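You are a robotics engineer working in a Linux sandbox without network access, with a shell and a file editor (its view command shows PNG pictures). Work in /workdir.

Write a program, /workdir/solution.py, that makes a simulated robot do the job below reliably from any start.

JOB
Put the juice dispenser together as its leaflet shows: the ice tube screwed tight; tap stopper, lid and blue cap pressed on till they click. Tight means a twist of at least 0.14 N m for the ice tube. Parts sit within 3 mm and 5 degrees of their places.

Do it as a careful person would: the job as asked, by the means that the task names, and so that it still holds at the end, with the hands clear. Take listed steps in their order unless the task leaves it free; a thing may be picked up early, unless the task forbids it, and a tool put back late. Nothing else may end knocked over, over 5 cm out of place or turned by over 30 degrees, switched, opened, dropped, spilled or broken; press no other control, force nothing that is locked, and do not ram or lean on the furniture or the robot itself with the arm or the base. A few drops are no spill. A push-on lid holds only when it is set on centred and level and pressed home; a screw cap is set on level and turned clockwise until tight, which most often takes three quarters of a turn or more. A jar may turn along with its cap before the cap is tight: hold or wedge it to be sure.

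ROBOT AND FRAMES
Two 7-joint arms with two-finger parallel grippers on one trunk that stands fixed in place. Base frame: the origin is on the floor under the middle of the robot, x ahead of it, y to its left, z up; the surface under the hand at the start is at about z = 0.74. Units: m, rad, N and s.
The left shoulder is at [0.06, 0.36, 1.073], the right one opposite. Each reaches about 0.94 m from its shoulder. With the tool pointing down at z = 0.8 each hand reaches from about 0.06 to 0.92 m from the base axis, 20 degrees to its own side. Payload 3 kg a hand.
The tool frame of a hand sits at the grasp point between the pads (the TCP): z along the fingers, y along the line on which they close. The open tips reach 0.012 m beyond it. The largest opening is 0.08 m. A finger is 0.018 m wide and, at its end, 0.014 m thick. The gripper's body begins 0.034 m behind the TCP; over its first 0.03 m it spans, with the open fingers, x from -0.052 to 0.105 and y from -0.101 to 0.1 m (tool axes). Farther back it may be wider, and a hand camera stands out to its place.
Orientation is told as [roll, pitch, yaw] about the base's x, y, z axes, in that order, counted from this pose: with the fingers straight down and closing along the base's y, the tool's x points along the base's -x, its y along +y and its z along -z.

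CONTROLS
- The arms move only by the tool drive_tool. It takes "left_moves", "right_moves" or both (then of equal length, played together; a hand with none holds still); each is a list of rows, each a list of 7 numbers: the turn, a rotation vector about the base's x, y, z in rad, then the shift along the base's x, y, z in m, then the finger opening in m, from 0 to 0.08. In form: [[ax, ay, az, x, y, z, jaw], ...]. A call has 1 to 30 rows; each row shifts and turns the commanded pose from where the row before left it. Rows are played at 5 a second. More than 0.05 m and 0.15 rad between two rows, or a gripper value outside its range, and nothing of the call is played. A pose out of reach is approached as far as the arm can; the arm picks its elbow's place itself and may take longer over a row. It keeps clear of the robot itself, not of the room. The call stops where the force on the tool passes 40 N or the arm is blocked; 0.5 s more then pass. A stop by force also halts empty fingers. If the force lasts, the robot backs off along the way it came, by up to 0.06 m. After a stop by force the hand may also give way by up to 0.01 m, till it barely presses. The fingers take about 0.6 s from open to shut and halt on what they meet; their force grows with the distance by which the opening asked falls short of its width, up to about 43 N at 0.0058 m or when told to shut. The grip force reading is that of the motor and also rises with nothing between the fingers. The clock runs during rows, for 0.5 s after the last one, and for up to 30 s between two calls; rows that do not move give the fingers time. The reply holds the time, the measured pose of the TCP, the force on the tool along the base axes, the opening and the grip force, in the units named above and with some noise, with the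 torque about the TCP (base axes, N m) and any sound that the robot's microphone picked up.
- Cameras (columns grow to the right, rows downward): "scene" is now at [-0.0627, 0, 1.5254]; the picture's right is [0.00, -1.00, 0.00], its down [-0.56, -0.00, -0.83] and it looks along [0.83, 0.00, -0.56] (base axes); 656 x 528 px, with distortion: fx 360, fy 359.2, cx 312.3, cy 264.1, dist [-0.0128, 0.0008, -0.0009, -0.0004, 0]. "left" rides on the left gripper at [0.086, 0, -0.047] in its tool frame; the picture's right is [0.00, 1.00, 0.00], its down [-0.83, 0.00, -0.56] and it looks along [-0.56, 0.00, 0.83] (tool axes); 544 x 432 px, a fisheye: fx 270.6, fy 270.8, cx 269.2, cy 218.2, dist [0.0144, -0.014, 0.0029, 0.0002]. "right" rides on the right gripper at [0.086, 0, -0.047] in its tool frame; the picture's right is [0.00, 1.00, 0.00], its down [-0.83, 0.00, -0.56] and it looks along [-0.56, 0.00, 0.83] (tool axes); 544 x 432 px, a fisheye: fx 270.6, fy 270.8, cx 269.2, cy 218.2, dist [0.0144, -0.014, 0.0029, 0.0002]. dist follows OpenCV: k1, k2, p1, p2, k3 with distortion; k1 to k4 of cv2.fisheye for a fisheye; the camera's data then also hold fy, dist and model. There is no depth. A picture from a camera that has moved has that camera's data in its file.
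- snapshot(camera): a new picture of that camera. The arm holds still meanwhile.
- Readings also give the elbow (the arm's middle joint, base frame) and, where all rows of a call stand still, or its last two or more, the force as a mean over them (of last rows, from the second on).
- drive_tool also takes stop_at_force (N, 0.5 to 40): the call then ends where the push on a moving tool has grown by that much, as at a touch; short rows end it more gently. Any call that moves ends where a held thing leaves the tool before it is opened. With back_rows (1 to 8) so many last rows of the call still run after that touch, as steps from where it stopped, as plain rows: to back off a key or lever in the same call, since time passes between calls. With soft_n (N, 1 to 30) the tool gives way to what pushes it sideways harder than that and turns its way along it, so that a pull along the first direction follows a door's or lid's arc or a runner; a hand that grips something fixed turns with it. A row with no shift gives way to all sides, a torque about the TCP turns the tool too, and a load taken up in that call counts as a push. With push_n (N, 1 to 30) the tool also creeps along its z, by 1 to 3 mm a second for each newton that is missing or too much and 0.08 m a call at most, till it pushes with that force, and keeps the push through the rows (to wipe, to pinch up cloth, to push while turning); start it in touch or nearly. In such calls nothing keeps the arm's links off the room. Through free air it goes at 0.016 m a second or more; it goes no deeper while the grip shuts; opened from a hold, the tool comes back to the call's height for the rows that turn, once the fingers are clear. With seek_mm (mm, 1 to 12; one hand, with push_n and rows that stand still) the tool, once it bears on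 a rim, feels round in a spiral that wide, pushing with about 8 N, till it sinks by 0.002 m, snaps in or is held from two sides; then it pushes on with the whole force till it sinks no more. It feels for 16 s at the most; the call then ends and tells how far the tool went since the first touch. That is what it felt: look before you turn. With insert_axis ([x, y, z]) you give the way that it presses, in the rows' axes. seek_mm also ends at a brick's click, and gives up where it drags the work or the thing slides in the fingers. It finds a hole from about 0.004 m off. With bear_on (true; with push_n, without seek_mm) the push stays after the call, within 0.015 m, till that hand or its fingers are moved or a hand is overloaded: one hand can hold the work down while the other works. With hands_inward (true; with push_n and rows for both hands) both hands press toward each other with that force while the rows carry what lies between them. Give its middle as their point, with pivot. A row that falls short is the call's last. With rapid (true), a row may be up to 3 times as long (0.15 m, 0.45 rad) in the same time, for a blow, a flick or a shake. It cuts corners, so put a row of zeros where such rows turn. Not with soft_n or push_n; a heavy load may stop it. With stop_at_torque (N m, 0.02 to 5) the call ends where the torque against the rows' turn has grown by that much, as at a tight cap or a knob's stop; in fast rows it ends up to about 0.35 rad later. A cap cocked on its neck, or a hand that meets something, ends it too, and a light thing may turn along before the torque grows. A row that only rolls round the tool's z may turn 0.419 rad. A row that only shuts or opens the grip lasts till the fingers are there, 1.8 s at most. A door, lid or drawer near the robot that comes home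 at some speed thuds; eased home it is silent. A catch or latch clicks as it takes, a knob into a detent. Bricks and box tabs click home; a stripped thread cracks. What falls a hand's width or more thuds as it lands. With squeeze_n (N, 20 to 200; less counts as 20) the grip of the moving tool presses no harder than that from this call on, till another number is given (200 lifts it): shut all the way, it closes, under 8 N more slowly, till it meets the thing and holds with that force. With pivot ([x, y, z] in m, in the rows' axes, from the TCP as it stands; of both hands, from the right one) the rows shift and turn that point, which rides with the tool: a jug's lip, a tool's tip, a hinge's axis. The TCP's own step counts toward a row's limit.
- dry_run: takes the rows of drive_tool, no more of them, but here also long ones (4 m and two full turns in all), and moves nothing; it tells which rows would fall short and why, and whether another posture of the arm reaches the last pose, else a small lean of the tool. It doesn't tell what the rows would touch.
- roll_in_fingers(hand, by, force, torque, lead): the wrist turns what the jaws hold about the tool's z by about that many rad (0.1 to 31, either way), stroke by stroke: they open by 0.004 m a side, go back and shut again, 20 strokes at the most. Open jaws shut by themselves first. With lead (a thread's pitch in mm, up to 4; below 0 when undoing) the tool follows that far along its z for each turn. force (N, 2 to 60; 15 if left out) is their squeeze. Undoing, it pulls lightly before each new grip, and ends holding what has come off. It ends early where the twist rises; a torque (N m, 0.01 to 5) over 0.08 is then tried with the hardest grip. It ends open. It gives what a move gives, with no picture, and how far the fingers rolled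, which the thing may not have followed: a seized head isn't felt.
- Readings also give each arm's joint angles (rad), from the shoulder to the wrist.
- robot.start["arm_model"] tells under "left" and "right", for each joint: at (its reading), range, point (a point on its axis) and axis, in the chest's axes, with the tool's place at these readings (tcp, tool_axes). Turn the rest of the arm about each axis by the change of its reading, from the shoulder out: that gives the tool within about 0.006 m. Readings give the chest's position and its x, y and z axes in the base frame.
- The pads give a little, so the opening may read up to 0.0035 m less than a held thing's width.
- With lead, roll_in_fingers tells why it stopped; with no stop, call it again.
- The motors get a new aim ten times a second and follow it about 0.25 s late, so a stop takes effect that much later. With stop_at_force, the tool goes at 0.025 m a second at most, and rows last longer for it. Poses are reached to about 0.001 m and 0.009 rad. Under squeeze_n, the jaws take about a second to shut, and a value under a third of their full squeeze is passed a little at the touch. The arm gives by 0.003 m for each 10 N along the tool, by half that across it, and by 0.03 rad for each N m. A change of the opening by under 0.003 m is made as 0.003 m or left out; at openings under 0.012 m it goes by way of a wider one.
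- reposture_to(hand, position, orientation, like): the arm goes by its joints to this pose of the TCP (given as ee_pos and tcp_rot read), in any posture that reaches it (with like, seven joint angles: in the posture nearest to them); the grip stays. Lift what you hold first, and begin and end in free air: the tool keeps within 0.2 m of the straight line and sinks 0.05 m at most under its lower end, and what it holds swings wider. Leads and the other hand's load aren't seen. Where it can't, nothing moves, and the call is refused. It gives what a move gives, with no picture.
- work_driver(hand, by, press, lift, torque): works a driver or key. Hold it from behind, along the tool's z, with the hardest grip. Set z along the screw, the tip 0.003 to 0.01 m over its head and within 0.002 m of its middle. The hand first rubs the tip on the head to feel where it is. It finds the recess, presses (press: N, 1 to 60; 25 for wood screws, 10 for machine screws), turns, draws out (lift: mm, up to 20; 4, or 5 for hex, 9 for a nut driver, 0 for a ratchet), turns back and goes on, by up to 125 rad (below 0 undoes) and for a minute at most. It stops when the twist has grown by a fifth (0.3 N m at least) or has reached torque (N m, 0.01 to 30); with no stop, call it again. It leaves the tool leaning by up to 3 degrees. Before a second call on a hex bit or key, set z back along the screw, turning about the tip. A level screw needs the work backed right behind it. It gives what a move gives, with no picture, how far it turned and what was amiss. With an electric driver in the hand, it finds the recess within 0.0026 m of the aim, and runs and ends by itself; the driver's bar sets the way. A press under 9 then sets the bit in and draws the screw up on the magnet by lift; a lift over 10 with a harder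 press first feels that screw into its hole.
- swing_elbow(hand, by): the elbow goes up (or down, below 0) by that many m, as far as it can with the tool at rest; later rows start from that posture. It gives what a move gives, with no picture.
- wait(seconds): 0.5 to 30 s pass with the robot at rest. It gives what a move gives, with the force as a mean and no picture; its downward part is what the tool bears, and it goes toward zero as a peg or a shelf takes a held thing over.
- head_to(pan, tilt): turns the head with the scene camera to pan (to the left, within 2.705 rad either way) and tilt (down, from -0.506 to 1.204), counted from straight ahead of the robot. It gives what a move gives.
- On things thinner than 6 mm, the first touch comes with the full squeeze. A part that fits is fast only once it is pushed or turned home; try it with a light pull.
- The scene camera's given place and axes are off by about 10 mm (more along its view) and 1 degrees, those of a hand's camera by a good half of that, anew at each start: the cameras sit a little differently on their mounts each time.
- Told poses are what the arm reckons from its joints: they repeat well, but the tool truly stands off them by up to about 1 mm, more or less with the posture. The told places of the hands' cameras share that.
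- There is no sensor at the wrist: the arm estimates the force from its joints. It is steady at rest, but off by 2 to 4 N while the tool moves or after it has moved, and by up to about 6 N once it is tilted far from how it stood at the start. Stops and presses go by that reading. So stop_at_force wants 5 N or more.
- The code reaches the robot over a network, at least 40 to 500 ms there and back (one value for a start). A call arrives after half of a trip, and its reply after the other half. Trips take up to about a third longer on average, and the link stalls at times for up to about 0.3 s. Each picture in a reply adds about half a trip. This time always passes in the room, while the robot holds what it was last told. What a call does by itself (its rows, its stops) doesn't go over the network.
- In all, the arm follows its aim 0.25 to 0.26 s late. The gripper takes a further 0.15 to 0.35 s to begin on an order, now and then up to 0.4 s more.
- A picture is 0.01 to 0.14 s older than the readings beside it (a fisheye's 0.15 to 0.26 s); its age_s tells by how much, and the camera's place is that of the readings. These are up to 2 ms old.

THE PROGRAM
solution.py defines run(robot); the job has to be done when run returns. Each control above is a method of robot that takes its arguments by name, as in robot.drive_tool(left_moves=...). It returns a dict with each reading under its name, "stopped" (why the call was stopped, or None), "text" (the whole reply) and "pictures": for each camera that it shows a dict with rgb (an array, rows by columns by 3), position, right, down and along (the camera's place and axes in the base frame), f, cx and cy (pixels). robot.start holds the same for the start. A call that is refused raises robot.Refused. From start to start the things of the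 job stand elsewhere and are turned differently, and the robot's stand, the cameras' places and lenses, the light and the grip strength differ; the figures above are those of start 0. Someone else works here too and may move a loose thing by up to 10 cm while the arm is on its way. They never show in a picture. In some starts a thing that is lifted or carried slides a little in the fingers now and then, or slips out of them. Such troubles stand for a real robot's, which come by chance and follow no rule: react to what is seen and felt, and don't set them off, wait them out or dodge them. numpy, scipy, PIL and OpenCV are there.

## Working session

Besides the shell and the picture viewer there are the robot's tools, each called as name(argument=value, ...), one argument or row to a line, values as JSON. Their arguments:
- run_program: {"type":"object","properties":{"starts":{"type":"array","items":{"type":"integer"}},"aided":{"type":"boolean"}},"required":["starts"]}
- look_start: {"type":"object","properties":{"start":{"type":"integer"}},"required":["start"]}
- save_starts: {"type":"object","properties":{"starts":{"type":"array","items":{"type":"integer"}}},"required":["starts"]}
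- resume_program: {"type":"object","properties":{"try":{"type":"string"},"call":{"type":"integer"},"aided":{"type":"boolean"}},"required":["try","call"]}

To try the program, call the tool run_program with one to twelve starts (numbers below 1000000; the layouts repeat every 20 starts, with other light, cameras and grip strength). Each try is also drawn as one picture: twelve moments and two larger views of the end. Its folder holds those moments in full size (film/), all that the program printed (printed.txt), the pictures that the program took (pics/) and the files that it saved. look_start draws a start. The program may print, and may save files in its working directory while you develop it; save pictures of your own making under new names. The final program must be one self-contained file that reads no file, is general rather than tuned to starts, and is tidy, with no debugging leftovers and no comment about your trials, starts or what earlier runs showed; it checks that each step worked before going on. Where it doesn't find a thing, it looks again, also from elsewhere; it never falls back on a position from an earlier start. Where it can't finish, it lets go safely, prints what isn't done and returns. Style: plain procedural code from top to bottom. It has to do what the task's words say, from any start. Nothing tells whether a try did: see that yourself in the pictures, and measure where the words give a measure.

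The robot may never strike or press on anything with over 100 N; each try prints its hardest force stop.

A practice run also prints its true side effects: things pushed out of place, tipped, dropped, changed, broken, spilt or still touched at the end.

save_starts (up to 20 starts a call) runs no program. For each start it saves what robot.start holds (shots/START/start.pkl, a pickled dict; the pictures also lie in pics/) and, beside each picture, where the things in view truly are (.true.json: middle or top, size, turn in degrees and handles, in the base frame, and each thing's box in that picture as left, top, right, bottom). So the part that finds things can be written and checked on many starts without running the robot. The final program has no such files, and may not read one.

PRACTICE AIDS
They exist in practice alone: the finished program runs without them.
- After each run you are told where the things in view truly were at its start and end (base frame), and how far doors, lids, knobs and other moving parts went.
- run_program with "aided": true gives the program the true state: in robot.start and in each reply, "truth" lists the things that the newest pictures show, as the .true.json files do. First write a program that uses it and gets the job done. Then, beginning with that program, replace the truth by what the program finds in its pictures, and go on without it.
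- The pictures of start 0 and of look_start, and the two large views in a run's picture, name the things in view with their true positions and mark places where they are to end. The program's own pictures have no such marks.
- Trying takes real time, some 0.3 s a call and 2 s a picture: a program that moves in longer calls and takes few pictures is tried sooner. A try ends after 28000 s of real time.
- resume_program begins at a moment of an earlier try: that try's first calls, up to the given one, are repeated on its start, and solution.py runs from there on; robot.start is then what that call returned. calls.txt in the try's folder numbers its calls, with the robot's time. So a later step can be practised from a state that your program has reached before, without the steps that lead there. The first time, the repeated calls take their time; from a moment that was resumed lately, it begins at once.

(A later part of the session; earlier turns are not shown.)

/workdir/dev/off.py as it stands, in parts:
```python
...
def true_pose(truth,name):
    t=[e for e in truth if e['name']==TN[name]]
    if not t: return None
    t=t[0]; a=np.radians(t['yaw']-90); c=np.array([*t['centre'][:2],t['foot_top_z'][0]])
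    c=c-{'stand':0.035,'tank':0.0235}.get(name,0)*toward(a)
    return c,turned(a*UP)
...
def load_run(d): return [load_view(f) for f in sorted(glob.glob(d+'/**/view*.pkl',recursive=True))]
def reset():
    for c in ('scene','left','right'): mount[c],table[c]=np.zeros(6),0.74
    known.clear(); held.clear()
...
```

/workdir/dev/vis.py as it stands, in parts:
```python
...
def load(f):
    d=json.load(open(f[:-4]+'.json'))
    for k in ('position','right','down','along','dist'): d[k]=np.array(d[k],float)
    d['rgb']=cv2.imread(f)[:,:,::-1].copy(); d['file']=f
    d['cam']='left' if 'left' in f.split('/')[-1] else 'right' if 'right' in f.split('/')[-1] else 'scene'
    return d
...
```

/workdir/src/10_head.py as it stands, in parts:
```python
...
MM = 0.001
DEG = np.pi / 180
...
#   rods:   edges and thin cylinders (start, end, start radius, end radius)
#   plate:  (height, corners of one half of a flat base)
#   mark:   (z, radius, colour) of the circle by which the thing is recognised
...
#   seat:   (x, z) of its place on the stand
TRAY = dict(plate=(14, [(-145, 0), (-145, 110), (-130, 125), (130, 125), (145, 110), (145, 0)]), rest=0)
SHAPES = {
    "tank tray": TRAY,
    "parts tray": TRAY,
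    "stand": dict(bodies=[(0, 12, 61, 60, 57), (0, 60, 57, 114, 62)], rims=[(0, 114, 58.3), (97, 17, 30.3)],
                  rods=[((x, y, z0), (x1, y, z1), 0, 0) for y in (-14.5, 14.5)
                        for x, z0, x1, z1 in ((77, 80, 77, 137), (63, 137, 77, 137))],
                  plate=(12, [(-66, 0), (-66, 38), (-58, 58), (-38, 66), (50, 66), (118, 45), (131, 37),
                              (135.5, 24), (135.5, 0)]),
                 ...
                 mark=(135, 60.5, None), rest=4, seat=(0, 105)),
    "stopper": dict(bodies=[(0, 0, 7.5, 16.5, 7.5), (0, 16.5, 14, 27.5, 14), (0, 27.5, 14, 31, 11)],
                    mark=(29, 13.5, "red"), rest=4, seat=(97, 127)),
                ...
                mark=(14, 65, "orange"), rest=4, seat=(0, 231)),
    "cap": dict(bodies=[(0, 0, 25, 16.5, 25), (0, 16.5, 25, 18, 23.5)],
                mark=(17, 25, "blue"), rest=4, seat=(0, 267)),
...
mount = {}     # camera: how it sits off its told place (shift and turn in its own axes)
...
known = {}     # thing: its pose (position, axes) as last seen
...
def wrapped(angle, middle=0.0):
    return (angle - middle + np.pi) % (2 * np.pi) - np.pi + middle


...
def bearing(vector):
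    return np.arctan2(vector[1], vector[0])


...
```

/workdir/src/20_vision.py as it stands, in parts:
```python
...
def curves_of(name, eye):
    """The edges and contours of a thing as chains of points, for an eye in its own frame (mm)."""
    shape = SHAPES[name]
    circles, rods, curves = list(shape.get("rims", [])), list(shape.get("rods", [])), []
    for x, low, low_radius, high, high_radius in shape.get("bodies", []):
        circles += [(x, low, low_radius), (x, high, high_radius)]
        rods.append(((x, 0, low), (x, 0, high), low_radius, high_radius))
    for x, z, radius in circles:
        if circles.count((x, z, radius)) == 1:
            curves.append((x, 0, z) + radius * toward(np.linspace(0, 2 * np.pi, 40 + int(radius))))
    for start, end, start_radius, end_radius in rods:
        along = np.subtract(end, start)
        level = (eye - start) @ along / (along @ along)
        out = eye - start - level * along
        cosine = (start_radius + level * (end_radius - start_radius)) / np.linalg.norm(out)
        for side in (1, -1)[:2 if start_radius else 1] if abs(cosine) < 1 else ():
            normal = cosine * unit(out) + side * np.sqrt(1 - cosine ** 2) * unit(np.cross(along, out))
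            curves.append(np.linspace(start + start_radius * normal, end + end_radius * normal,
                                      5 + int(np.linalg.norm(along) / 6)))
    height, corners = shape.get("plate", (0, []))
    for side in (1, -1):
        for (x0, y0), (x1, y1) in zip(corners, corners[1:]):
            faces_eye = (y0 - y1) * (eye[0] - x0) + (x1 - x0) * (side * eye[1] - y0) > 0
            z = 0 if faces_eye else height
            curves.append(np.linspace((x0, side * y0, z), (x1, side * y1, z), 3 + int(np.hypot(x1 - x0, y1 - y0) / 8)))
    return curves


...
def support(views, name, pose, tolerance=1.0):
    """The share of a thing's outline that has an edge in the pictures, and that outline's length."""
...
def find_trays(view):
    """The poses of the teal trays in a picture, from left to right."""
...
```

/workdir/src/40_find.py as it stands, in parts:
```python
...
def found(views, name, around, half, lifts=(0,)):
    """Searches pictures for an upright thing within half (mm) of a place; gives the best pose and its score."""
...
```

View /workdir/dev/a.png

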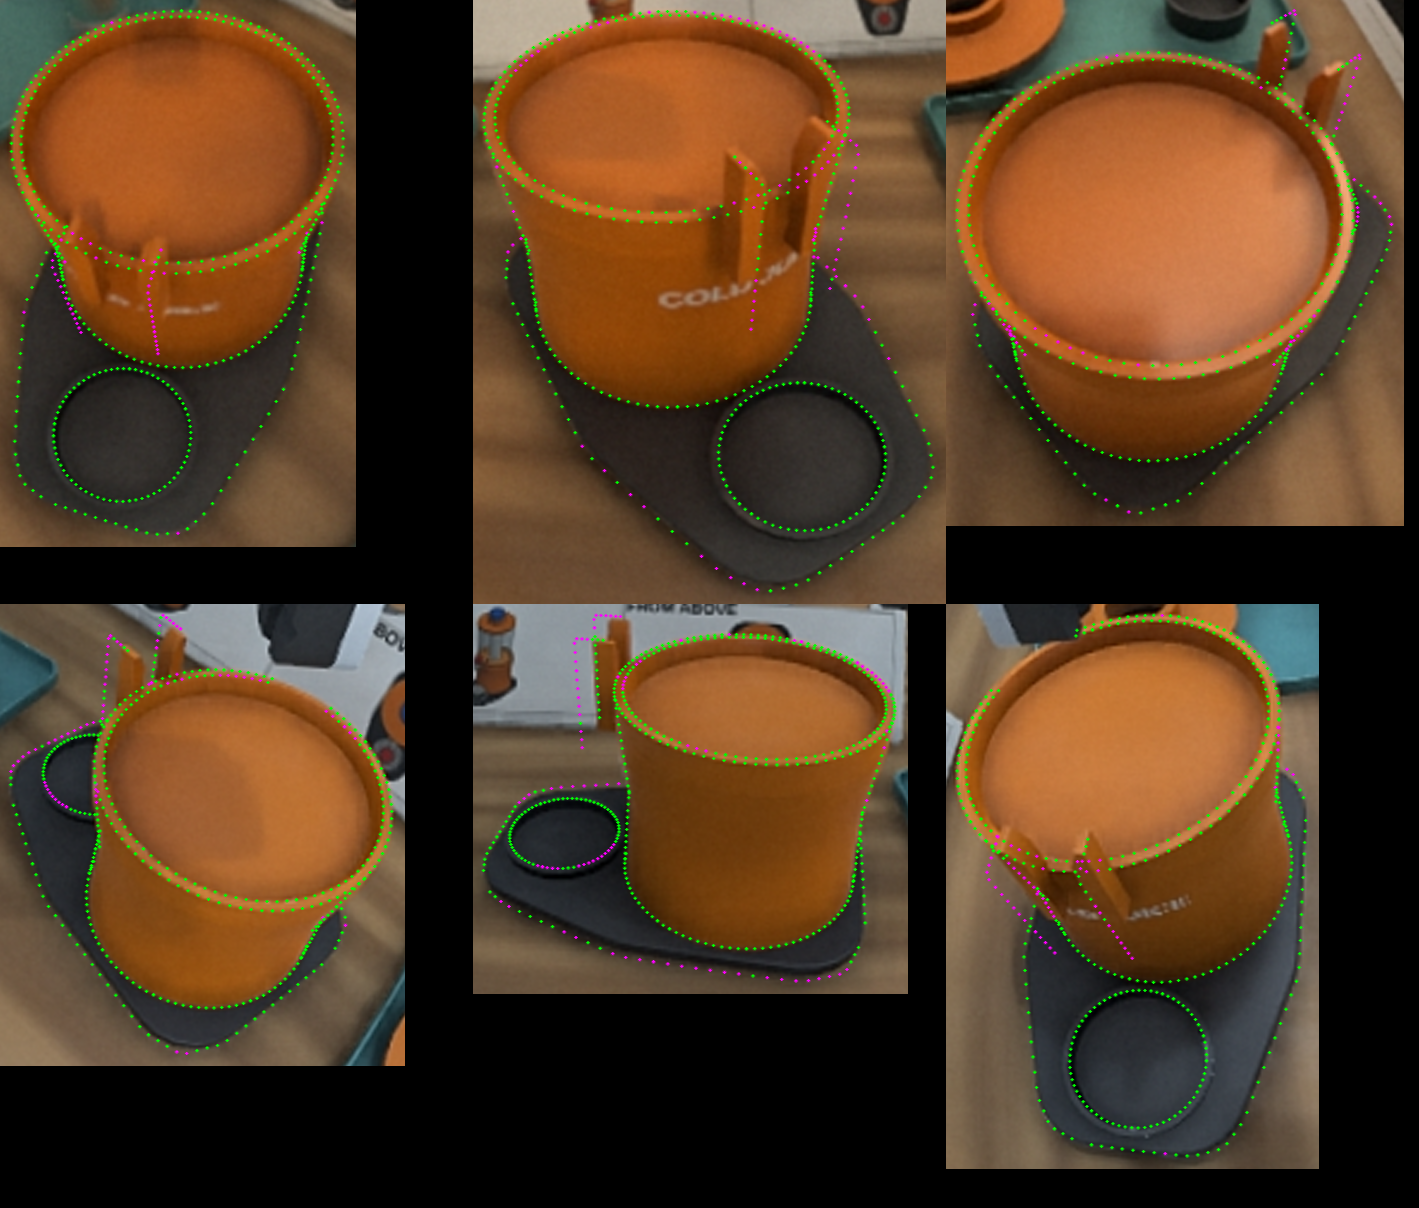

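View /workdir/dev/b.png

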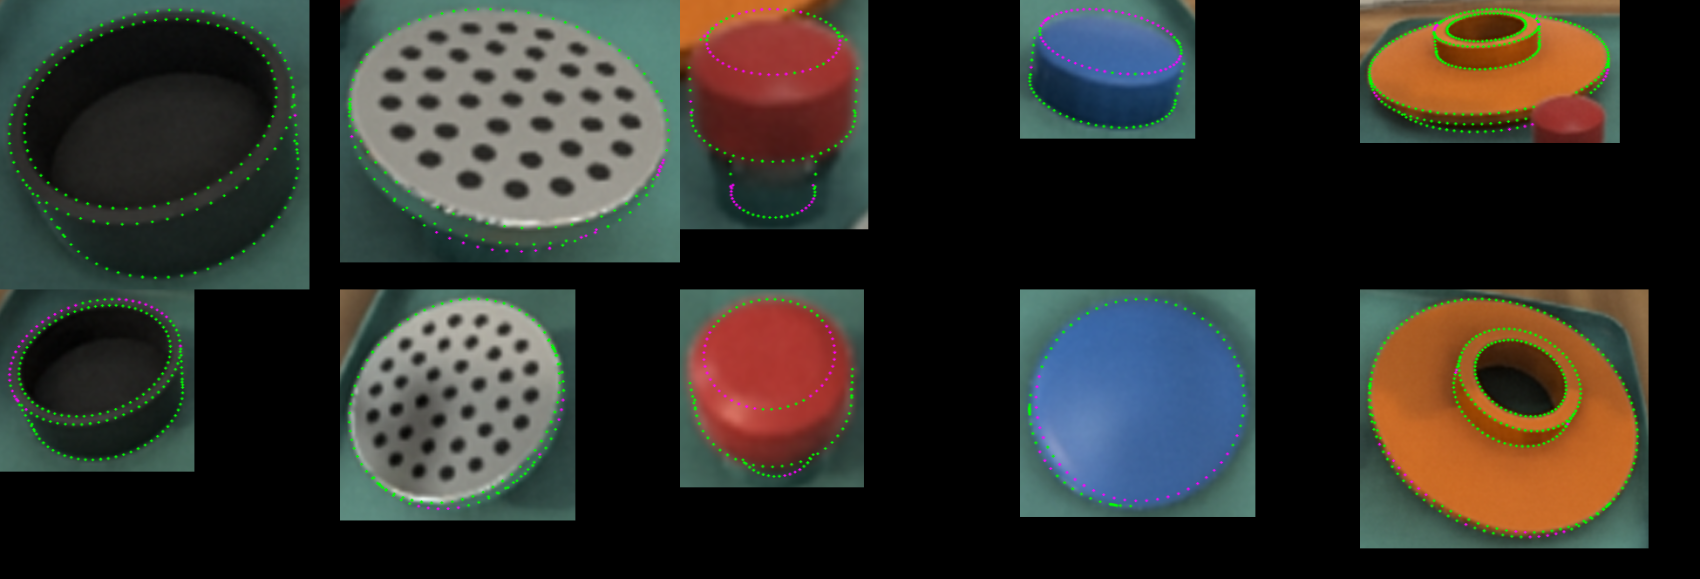

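```bash
cd /workdir; python3 - <<'E'
import re
s=open('src/20_vision.py').read()
s=s.replace('''    height, corners = shape.get("plate", (0, []))''','''    bottom, top, corners = shape.get("plate", (0, 0, []))''').replace("z = 0 if faces_eye else height","z = bottom if faces_eye else top")
open('src/20_vision.py','w').write(s)
s=open('src/10_head.py').read()
s=s.replace("plate=(14, [","plate=(0, 14, [").replace("plate=(12, [","plate=(3, 11, [").replace("(height, corners of","(bottom z, top z, corners of")
s=s.replace("((77, 80, 77, 137), (63, 137, 77, 137))","((69, 90, 69, 136), (60, 136, 69, 136))")
s=s.replace("(0, 16.5, 14, 27.5, 14), (0, 27.5, 14, 31, 11)]","(0, 16.5, 14, 28, 14)]").replace("[(0, 0, 25, 16.5, 25), (0, 16.5, 25, 18, 23.5)]","[(0, 0, 25, 15, 25)]")
open('src/10_head.py','w').write(s)
E
cat > dev/shapes.py <<'E'
P=dict(
 stand=(dict(z0=12,r0=61,zm=60,rm=57,zn=104,rn=61,z1=114,r1=62,ri=58.3,rz=17,rr=30.3,fy=14.5,fx=69,fz=136,fb=3,ft=11,xb=-66,yw=66,xs=50,xt=118,yt=45,xf=135.5,xc=131,yc=37,xd=-58,yd=58),
  lambda p:dict(bodies=[(0,p.z0,p.r0,p.zm,p.rm),(0,p.zm,p.rm,p.z1,p.r1)],rims=[(0,p.z1,p.ri),(97,p.rz,p.rr)],
   rods=[((x,y,z0),(x1,y,z1),0,0) for y in (-p.fy,p.fy) for x,z0,x1,z1 in ((p.fx,92,p.fx,p.fz),(61,p.fz,p.fx,p.fz))],
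   plate=(p.fb,p.ft,[(p.xb,0),(p.xb,38),(p.xd,p.yd),(-38,p.yw),(p.xs,p.yw),(p.xt,p.yt),(p.xc,p.yc),(p.xf,24),(p.xf,0)]))),
 cup=(dict(z0=0,r0=27.3,z1=20,r1=29,ri=25.7),lambda p:dict(bodies=[(0,p.z0,p.r0,p.z1,p.r1)],rims=[(0,p.z1,p.ri)])),
 grid=(dict(z0=0,r0=25,zm=7,r1=29,z1=11),lambda p:dict(bodies=[(0,p.z0,p.r0,p.zm,p.r0),(0,p.zm,p.r1,p.z1,p.r1)])),
 stopper=(dict(z0=0,r0=7.5,rs=7.5,zm=16.5,r1=14,z1=28,r2=14),lambda p:dict(bodies=[(0,p.z0,p.r0,p.zm,p.rs),(0,p.zm,p.r1,p.z1,p.r2)])),
 cap=(dict(z0=0,r0=25,z1=15,r1=25),lambda p:dict(bodies=[(0,p.z0,p.r0,p.z1,p.r1)])),
 lid=(dict(z0=0,r0=57,za=9,zb=14,ra=65,zc=18,rc=28,z1=30,ri=21),lambda p:dict(bodies=[(0,p.z0,p.r0,p.za,58),(0,p.za,p.ra,p.zb,p.ra),(0,p.zc,p.rc,p.z1,p.rc)],rims=[(0,p.z1,p.ri)])),
 tube=(dict(z0=0,r0=20,z1=168,r1=20,ri=17),lambda p:dict(bodies=[(0,p.z0,p.r0,p.z1,p.r1)],rims=[(0,p.z1,p.ri)])),
 tank=(dict(sz=17,sr=5,tx=97,t0=8,t1=38,tr=11.8,ti=8.4,z1=135,ro=62,ri=59,zb=0,rb=55,w0=55.5,w1=61.7,pz=18,pr=7),
  lambda p:dict(bodies=[(0,4,p.sr,p.sz,p.sr),(p.tx,p.t0,p.tr,p.t1,p.tr)],rims=[(0,p.z1,p.ro),(0,p.z1,p.ri),(0,p.zb,p.rb),(p.tx,p.t1,p.ti)],
   rods=[((0,0,10),(0,0,130),p.w0,p.w1),((58,0,p.pz),(85,0,p.pz),p.pr,p.pr)])),
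)
from types import SimpleNamespace as NS
def optimise(name,items,rounds=2,skip=()):
    """items: (view, mount, known, pose)"""
    par,fn=P[name]
    def score():
        SHAPES[name].update(fn(NS(**par))); s=0
        for v,m,k,pose in items:
            mount.update(m); known.clear(); known.update(k)
            a,b=support([v],name,pose,0.8); s+=a
        return s/len(items)
    base=score()
    for r in range(rounds):
        for k in par:
            if k in skip: continue
            x0=par[k]; ds=np.array([-3,-2,-1,0,1,2,3] if r==0 else [-0.8,-0.4,0,0.4,0.8]); ss=[]
            for d in ds: par[k]=x0+d; ss.append(score())
            i=int(np.argmax(ss)); d=ds[i]
            if 0<i<len(ds)-1: d+=(ds[1]-ds[0])*0.5*(ss[i+1]-ss[i-1])/(2*ss[i]-ss[i-1]-ss[i+1]+1e-12)
            par[k]=round(float(x0+d),1) if max(ss)-min(ss)>2e-4 else x0
    print(name,'%.3f -> %.3f'%(base,score()),par,flush=True)
E
cat > dev/t5.py <<'E'
exec(open('dev/off.py').read()); exec(open('dev/shapes.py').read())
C=pickle.load(open('dev/cal.pkl','rb'))
items={n:[] for n in P}
for d in C:
    V=load_run(d); reset(); mount.update(C[d][0]); known.update(C[d][1]); T=sum((v['truth'] for v in V),[])
    for n in ('tank','tube'):
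        t0=time.time(); sc,p=found(V[5:7],n,np.array([*find_trays(V[0])[0][0][:2],0.744]),200); known[n]=p; tp=true_pose(T,n)
        print(d,n,round(sc,2),(p[0]-tp[0])/MM,round(wrapped(bearing(p[1][:,0])-bearing(tp[1][:,0]))/DEG,1),[round(support([v],n,p)[0],2) for v in V[5:7]],round(time.time()-t0,1))
    for n in P:
        vs={'stand':V[1:5],'tank':V[5:7],'tube':V[5:7]}.get(n,V[7:11])
        p=known[n]; p=(np.array([*p[0][:2],true_pose(T,n)[0][2]]),p[1])
        for v in vs: items[n].append((v,dict(mount),dict(known),p))
for n in sys.argv[1:]: optimise(n,items[n][::2] if n=='stand' else items[n])
E
(python3 dev/t5.py stand tube > dev/o1.txt &  python3 dev/t5.py cup grid stopper cap lid tank > dev/o2.txt; wait); cat dev/o1.txt; tail -6 dev/o2.txt
```

```text
runs/014_start0 tank 0.74 [ 0.72 -1.1   0.9 ] -0.4 [np.float64(0.8), np.float64(0.85)] 2.8
runs/014_start0 tube 1.11 [ 1.26 -1.19  0.15] -179.0 [np.float64(0.73), np.float64(0.8)] 0.5
runs/014_start12 tank 0.74 [-0.75 -0.4   0.25] -0.2 [np.float64(0.82), np.float64(0.86)] 2.7
runs/014_start12 tube 0.56 [ 0.13 -0.91 -0.5 ] 177.0 [np.float64(0.74), np.float64(0.76)] 0.4
runs/014_start17 tank 0.69 [-0.32  0.47 -0.33] 0.1 [np.float64(0.77), np.float64(0.82)] 2.8
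runs/014_start17 tube 0.98 [-0.11 -0.23 -0.88] -177.0 [np.float64(0.74), np.float64(0.77)] 0.4
runs/014_start2 tank 0.71 [-1.07  0.18 -0.12] -0.2 [np.float64(0.77), np.float64(0.8)] 3.0
runs/014_start2 tube 0.83 [0.4  0.82 0.03] -178.0 [np.float64(0.67), np.float64(0.78)] 0.5
runs/014_start5 tank 0.73 [-0.48  0.38  0.43] 0.1 [np.float64(0.78), np.float64(0.82)] 3.1
runs/014_start5 tube 0.96 [ 0.22  0.01 -0.23] -174.0 [np.float64(0.73), np.float64(0.75)] 0.6
runs/014_start8 tank 0.77 [-0.41  0.46 -0.44] 0.2 [np.float64(0.81), np.float64(0.86)] 2.9
runs/014_start8 tube 0.55 [ 1.09 -0.4  -1.23] -180.0 [np.float64(0.75), np.float64(0.71)] 0.6
stand 0.702 -> 0.830 {'z0': 13.3, 'r0': 60.6, 'zm': 57.0, 'rm': 58.0, 'zn': 104, 'rn': 61, 'z1': 115.5, 'r1': 62.1, 'ri': 58.3, 'rz': 17.8, 'rr': 30.6, 'fy': 14.3, 'fx': 68.9, 'fz': 137.2, 'fb': 4.2, 'ft': 10.4, 'xb': -66.1, 'yw': 66.1, 'xs': 50.7, 'xt': 119.0, 'yt': 45.3, 'xf': 136.1, 'xc': 130.3, 'yc': 37.1, 'xd': -57.3, 'yd': 57.8}
tube 0.685 -> 0.703 {'z0': -1.0, 'r0': 20.0, 'z1': 167.6, 'r1': 19.8, 'ri': 16.5}
cup 0.770 -> 0.764 {'z0': 0.5, 'r0': 27.4, 'z1': 20.3, 'r1': 25.7, 'ri': 25.2}
grid 0.719 -> 0.822 {'z0': 3.2, 'r0': 21.2, 'zm': 10.8, 'r1': 28.9, 'z1': 11.1}
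stopper 0.646 -> 0.691 {'z0': 3.8, 'r0': 4.4, 'rs': 7.1, 'zm': 16.3, 'r1': 13.8, 'z1': 27.7, 'r2': 13.8}
cap 0.681 -> 0.719 {'z0': 0.3, 'r0': 24.8, 'z1': 15.4, 'r1': 24.7}
lid 0.787 -> 0.774 {'z0': 1.2, 'r0': 56.8, 'za': 12.8, 'zb': 13.0, 'ra': 65.5, 'zc': 18.3, 'rc': 28.0, 'z1': 30.0, 'ri': 21.0}
tank 0.760 -> 0.815 {'sz': 16.6, 'sr': 4.8, 'tx': 97.1, 't0': 11.8, 't1': 37.6, 'tr': 11.7, 'ti': 8.3, 'z1': 135.2, 'ro': 62.1, 'ri': 62.1, 'zb': 3.2, 'rb': 55.5, 'w0': 55.4, 'w1': 61.7, 'pz': 20.7, 'pr': 6.1}src:195: RuntimeWarning: invalid value encountered in scalar divide
```

```bash
cd /workdir; for r in 011_start0 012_start3 013_start1; do echo "== $r"; diff <(cat dev/base.py dev/aided.py) runs/$r/solution.py | grep '^>' | cut -c1-220 | head -40; cut -c1-200 runs/$r/printed.txt | grep -v err | head -24; done
```

```text
== 011_start0
> def run(robot):
>     upd(robot.start); note(robot.start); h='right'
>     go(robot,'left',[0.45,0.5,1.1],R0)
>     c,a=stand_pose()
>     go(robot,h,c+0.16*uv(a)+0.25*UP,down(0,0.4))
>     for th in (20,25,30,35,40):
>         R=down(0,np.radians(th)); tr(robot,'dispenser stand'); c,a=stand_pose()
>         go(robot,h,c+0.13*uv(a)+0.06*UP,R); go(robot,h,c+0.13*uv(a)+0.06*UP,R)
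>         r=drive(robot,h,[[0,0,0,0,0,-0.002,0.08]]*13,stop_at_force=6); print(th,'down to',round(r[h+'_ee_pos'][2]-0.74,4),bool(r['stopped']))
>         if r['stopped']: drive(robot,h,[[0,0,0,0,0,0.003,0.08]])
>         r=drive(robot,h,[[0,0,0,0.002,0,0,0.08]]*28,stop_at_force=5); x=r[h+'_ee_pos']
>         tr(robot,'dispenser stand'); c,a=stand_pose()
>         print(th,'in to',round(c[0]-x[0],4),x,bool(r['stopped']))
>         go(robot,h,c+0.13*uv(a)+0.06*UP,R)
>     R=down(0,np.radians(40)); go(robot,h,c+0.16*uv(a)+0.06*UP,R)
>     for th in (45,40,35,30):
>         R=down(0,np.radians(th)); go(robot,h,c+0.16*uv(a)+0.06*UP,R)
>         r=drive(robot,h,[[0,0,0,0,0,-0.002,0.08]]*26,stop_at_force=6); print(th,'down to',round(r[h+'_ee_pos'][2]-0.74,4),bool(r['stopped']))
>         go(robot,h,c+0.16*uv(a)+0.06*UP,R)
>     go(robot,h,c+0.16*uv(a)+0.26*UP,R)
    dispenser stand [0.761, 0.157, 0.808] 82.0 0 [0.74, 0.877] {}
20 down to 0.2458 False
    dispenser stand [0.761, 0.157, 0.808] 82.0 0 [0.74, 0.877] {}
20 in to -0.0875 [0.8138, 0.0311, 0.985] False
    dispenser stand [0.761, 0.157, 0.808] 82.0 0 [0.74, 0.877] {}
25 down to 0.196 False
    dispenser stand [0.761, 0.157, 0.808] 82.0 0 [0.74, 0.877] {}
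25 in to -0.0905 [0.8168, 0.0421, 0.9363] False
    dispenser stand [0.761, 0.157, 0.808] 82.0 0 [0.74, 0.877] {}
30 down to 0.1594 False
    dispenser stand [0.761, 0.157, 0.808] 82.0 0 [0.74, 0.877] {}
30 in to -0.0924 [0.8187, 0.0467, 0.9003] False
    dispenser stand [0.761, 0.157, 0.808] 82.0 0 [0.74, 0.877] {}
35 down to 0.1249 False
    dispenser stand [0.761, 0.157, 0.808] 82.0 0 [0.74, 0.877] {}
35 in to -0.0926 [0.8189, 0.0524, 0.8652] False
    dispenser stand [0.761, 0.157, 0.808] 82.0 0 [0.74, 0.877] {}
40 down to 0.1087 True
    dispenser stand [0.761, 0.157, 0.808] 82.0 0 [0.74, 0.877] {}
40 in to -0.0925 [0.8188, 0.0575, 0.8518] False
45 down to 0.1096 True
40 down to 0.1091 True
35 down to 0.1091 True
30 down to 0.1091 True
== 012_start3
> def run(robot):
>     upd(robot.start); note(robot.start); h='right'
>     go(robot,'left',[0.45,0.5,1.1],R0)
>     c,a=stand_pose()
>     go(robot,h,c+0.16*uv(a)+0.25*UP,down(0,0.4))
>     for th in (20,25,30,35,40):
>         R=down(0,np.radians(th)); tr(robot,'dispenser stand'); c,a=stand_pose()
>         go(robot,h,c+0.13*uv(a)+0.06*UP,R); go(robot,h,c+0.13*uv(a)+0.06*UP,R)
>         r=drive(robot,h,[[0,0,0,0,0,-0.002,0.08]]*13,stop_at_force=6); print(th,'down to',round(r[h+'_ee_pos'][2]-0.74,4),bool(r['stopped']))
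>         if r['stopped']: drive(robot,h,[[0,0,0,0,0,0.003,0.08]])
>         r=drive(robot,h,[[0,0,0,0.002,0,0,0.08]]*28,stop_at_force=5); x=r[h+'_ee_pos']
>         tr(robot,'dispenser stand'); c,a=stand_pose()
>         print(th,'in to',round(c[0]-x[0],4),x,bool(r['stopped']))
>         go(robot,h,c+0.13*uv(a)+0.06*UP,R)
>     R=down(0,np.radians(40)); go(robot,h,c+0.16*uv(a)+0.06*UP,R)
>     for th in (45,40,35,30):
>         R=down(0,np.radians(th)); go(robot,h,c+0.16*uv(a)+0.06*UP,R)
>         r=drive(robot,h,[[0,0,0,0,0,-0.002,0.08]]*26,stop_at_force=6); print(th,'down to',round(r[h+'_ee_pos'][2]-0.74,4),bool(r['stopped']))
>         go(robot,h,c+0.16*uv(a)+0.06*UP,R)
>     go(robot,h,c+0.16*uv(a)+0.26*UP,R)
    dispenser stand [0.58, 0.116, 0.808] -90.0 0 [0.74, 0.877] {}
20 down to 0.0341 False
    dispenser stand [0.581, 0.116, 0.808] -90.0 0 [0.74, 0.877] {}
20 in to 0.1026 [0.5134, 0.1155, 0.775] True
    dispenser stand [0.581, 0.116, 0.808] -90.0 0 [0.74, 0.877] {}
25 down to 0.0338 False
    dispenser stand [0.581, 0.117, 0.808] -90.0 0 [0.74, 0.877] {}
25 in to 0.0973 [0.5187, 0.117, 0.7745] True
    dispenser stand [0.581, 0.117, 0.808] -90.0 0 [0.74, 0.877] {}
30 down to 0.0343 False
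    dispenser stand [0.581, 0.117, 0.808] -90.0 0 [0.74, 0.877] {}
30 in to 0.0917 [0.5243, 0.1172, 0.7741] True
    dispenser stand [0.581, 0.117, 0.808] -90.0 0 [0.74, 0.877] {}
35 down to 0.0341 False
    dispenser stand [0.581, 0.117, 0.808] -90.0 0 [0.74, 0.877] {}
35 in to 0.0851 [0.5309, 0.1178, 0.775] True
    dispenser stand [0.581, 0.117, 0.808] -90.0 0 [0.74, 0.877] {}
40 down to 0.0343 False
    dispenser stand [0.581, 0.117, 0.808] -90.0 0 [0.74, 0.877] {}
40 in to 0.0789 [0.5371, 0.1174, 0.7745] True
45 down to 0.0325 True
40 down to 0.024 True
35 down to 0.0155 True
30 down to 0.0152 True
== 013_start1
> def run(robot):
>     upd(robot.start); note(robot.start); h='left'
>     r=robot.dry_run(right_moves=[[0,0,0,0.1,0,0,0.08]]); print({k:v for k,v in r.items() if k!='truth'})
>     r=robot.dry_run(right_moves=[[0,0,0,0.1,0,0,0.08],[0,0,0,0.7,0,0,0.08],[0,0,0,-0.7,0,0,0.08]]); print({k:v for k,v in r.items() if k!='truth'})
>     r=robot.dry_run(right_moves=[[0,0,0,-0.3,0,-0.1,0.08],[0,0,-3,0,0,0,0.08]]); print({k:v for k,v in r.items() if k!='truth'})
>     r=upd(robot.roll_in_fingers(hand=h,by=20.0,force=20,torque=0.2,lead=2)); show('roll',r,h)
>     tr(robot,'ice tube','dispenser tank','dispenser stand')
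>     for tq in (0.3,0.4,0.5,0.65,0.8,1.0,1.3):
>         r=upd(robot.roll_in_fingers(hand=h,by=1.5,force=20,torque=tq,lead=2)); show('roll %s'%tq,r,h)
>         r=robot.snapshot(camera='scene'); note(r); print([(truth(n)['yaw'],truth(n)['foot_top_z'][0]) for n in ('ice tube','dispenser tank','dispenser stand')])
{'stopped': None, 'text': 'every row is in reach', 'every row is in reach': '', 'pictures': {}}
{'stopped': None, 'text': 'right hand would fall short: row 2, 3 (row 2: the arm is stretched; short by 0.348 m and 0.0 rad; another posture of the arm reaches the last pose)', 'right hand would fall 
{'stopped': None, 'text': "right hand would fall short: row 1, 2 (row 1: the arm would meet the robot's body; short by 0.208 m and 0.0 rad; no clear posture reaches the last pose from here)", 'right h
roll [0.5273, 0.1189, 1.0076] [-0.007, 0.002, -2.091] F [1.8, 0.2, -0.1] M [0.03, 0.32, -0.1] 0.0608 0.2 fingers rolled: 12.514 | strokes: 6 | stopped: the twist at the wrist rose to the torque asked 
    ice tube [0.528, 0.121, 0.934] -78.0 0 [0.85, 1.018] {}
    dispenser tank [0.505, 0.12, 0.912] -86.0 0 [0.845, 0.98] {}
    dispenser stand [0.493, 0.119, 0.808] -89.0 0 [0.74, 0.877] {}
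roll 0.3 [0.5263, 0.1189, 1.0079] [-0.002, 0.004, -2.358] F [0.3, -0.8, -1.4] M [0.05, 0.04, -0.05] 0.061 0.0 fingers rolled: 0.035 | strokes: 2 | stopped: the twist at the wrist rose to the torque as
[(-81.0, 0.85), (-89.0, 0.845), (-90.0, 0.74)]
roll 0.4 [0.5259, 0.1199, 1.0087] [-0.002, 0.0, -2.894] F [1.7, 0.7, -0.5] M [-0.04, 0.22, -0.14] 0.0606 0.1 fingers rolled: 0.314 | strokes: 2 | stopped: the twist at the wrist rose to the torque ask
[(-84.0, 0.85), (-92.0, 0.845), (-91.0, 0.74)]
roll 0.5 [0.527, 0.1208, 1.0095] [-0.002, 0.0, 2.713] F [1.2, 0.2, 0.9] M [-0.1, 0.22, -0.07] 0.0606 0.1 fingers rolled: 1.1 | strokes: 3 | stopped: the twist at the wrist rose to the torque asked for
[(-86.0, 0.85), (-94.0, 0.845), (-93.0, 0.74)]
roll 0.65 [0.5275, 0.1216, 1.012] [-0.002, 0.014, -3.1] F [0.5, 1.1, -0.8] M [-0.22, 0.14, -0.01] 0.0795 0.2 fingers rolled: 1.501 | strokes: 3
[(-102.0, 0.85), (-110.0, 0.845), (-108.0, 0.74)]
roll 0.8 [0.5276, 0.1228, 1.0118] [0.0, 0.009, 2.744] F [1.0, -0.3, -0.5] M [-0.11, 0.13, -0.01] 0.0603 0.1 fingers rolled: 1.501 | strokes: 2
[(-102.0, 0.85), (-110.0, 0.845), (-108.0, 0.74)]
roll 1.0 [0.5276, 0.1226, 1.0114] [0.004, 0.005, -2.939] F [0.4, 0.4, -0.8] M [-0.1, 0.0, -0.13] 0.0606 0.1 fingers rolled: 1.501 | strokes: 2
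[(-102.0, 0.85), (-110.0, 0.845), (-108.0, 0.74)]
roll 1.3 [0.5279, 0.1225, 1.0113] [0.0, 0.007, 2.906] F [0.1, 0.0, -0.4] M [0.01, -0.08, 0.04] 0.0598 0.0 fingers rolled: 1.501 | strokes: 2
[(-102.0, 0.85), (-110.0, 0.845), (-108.0, 0.74)]
```

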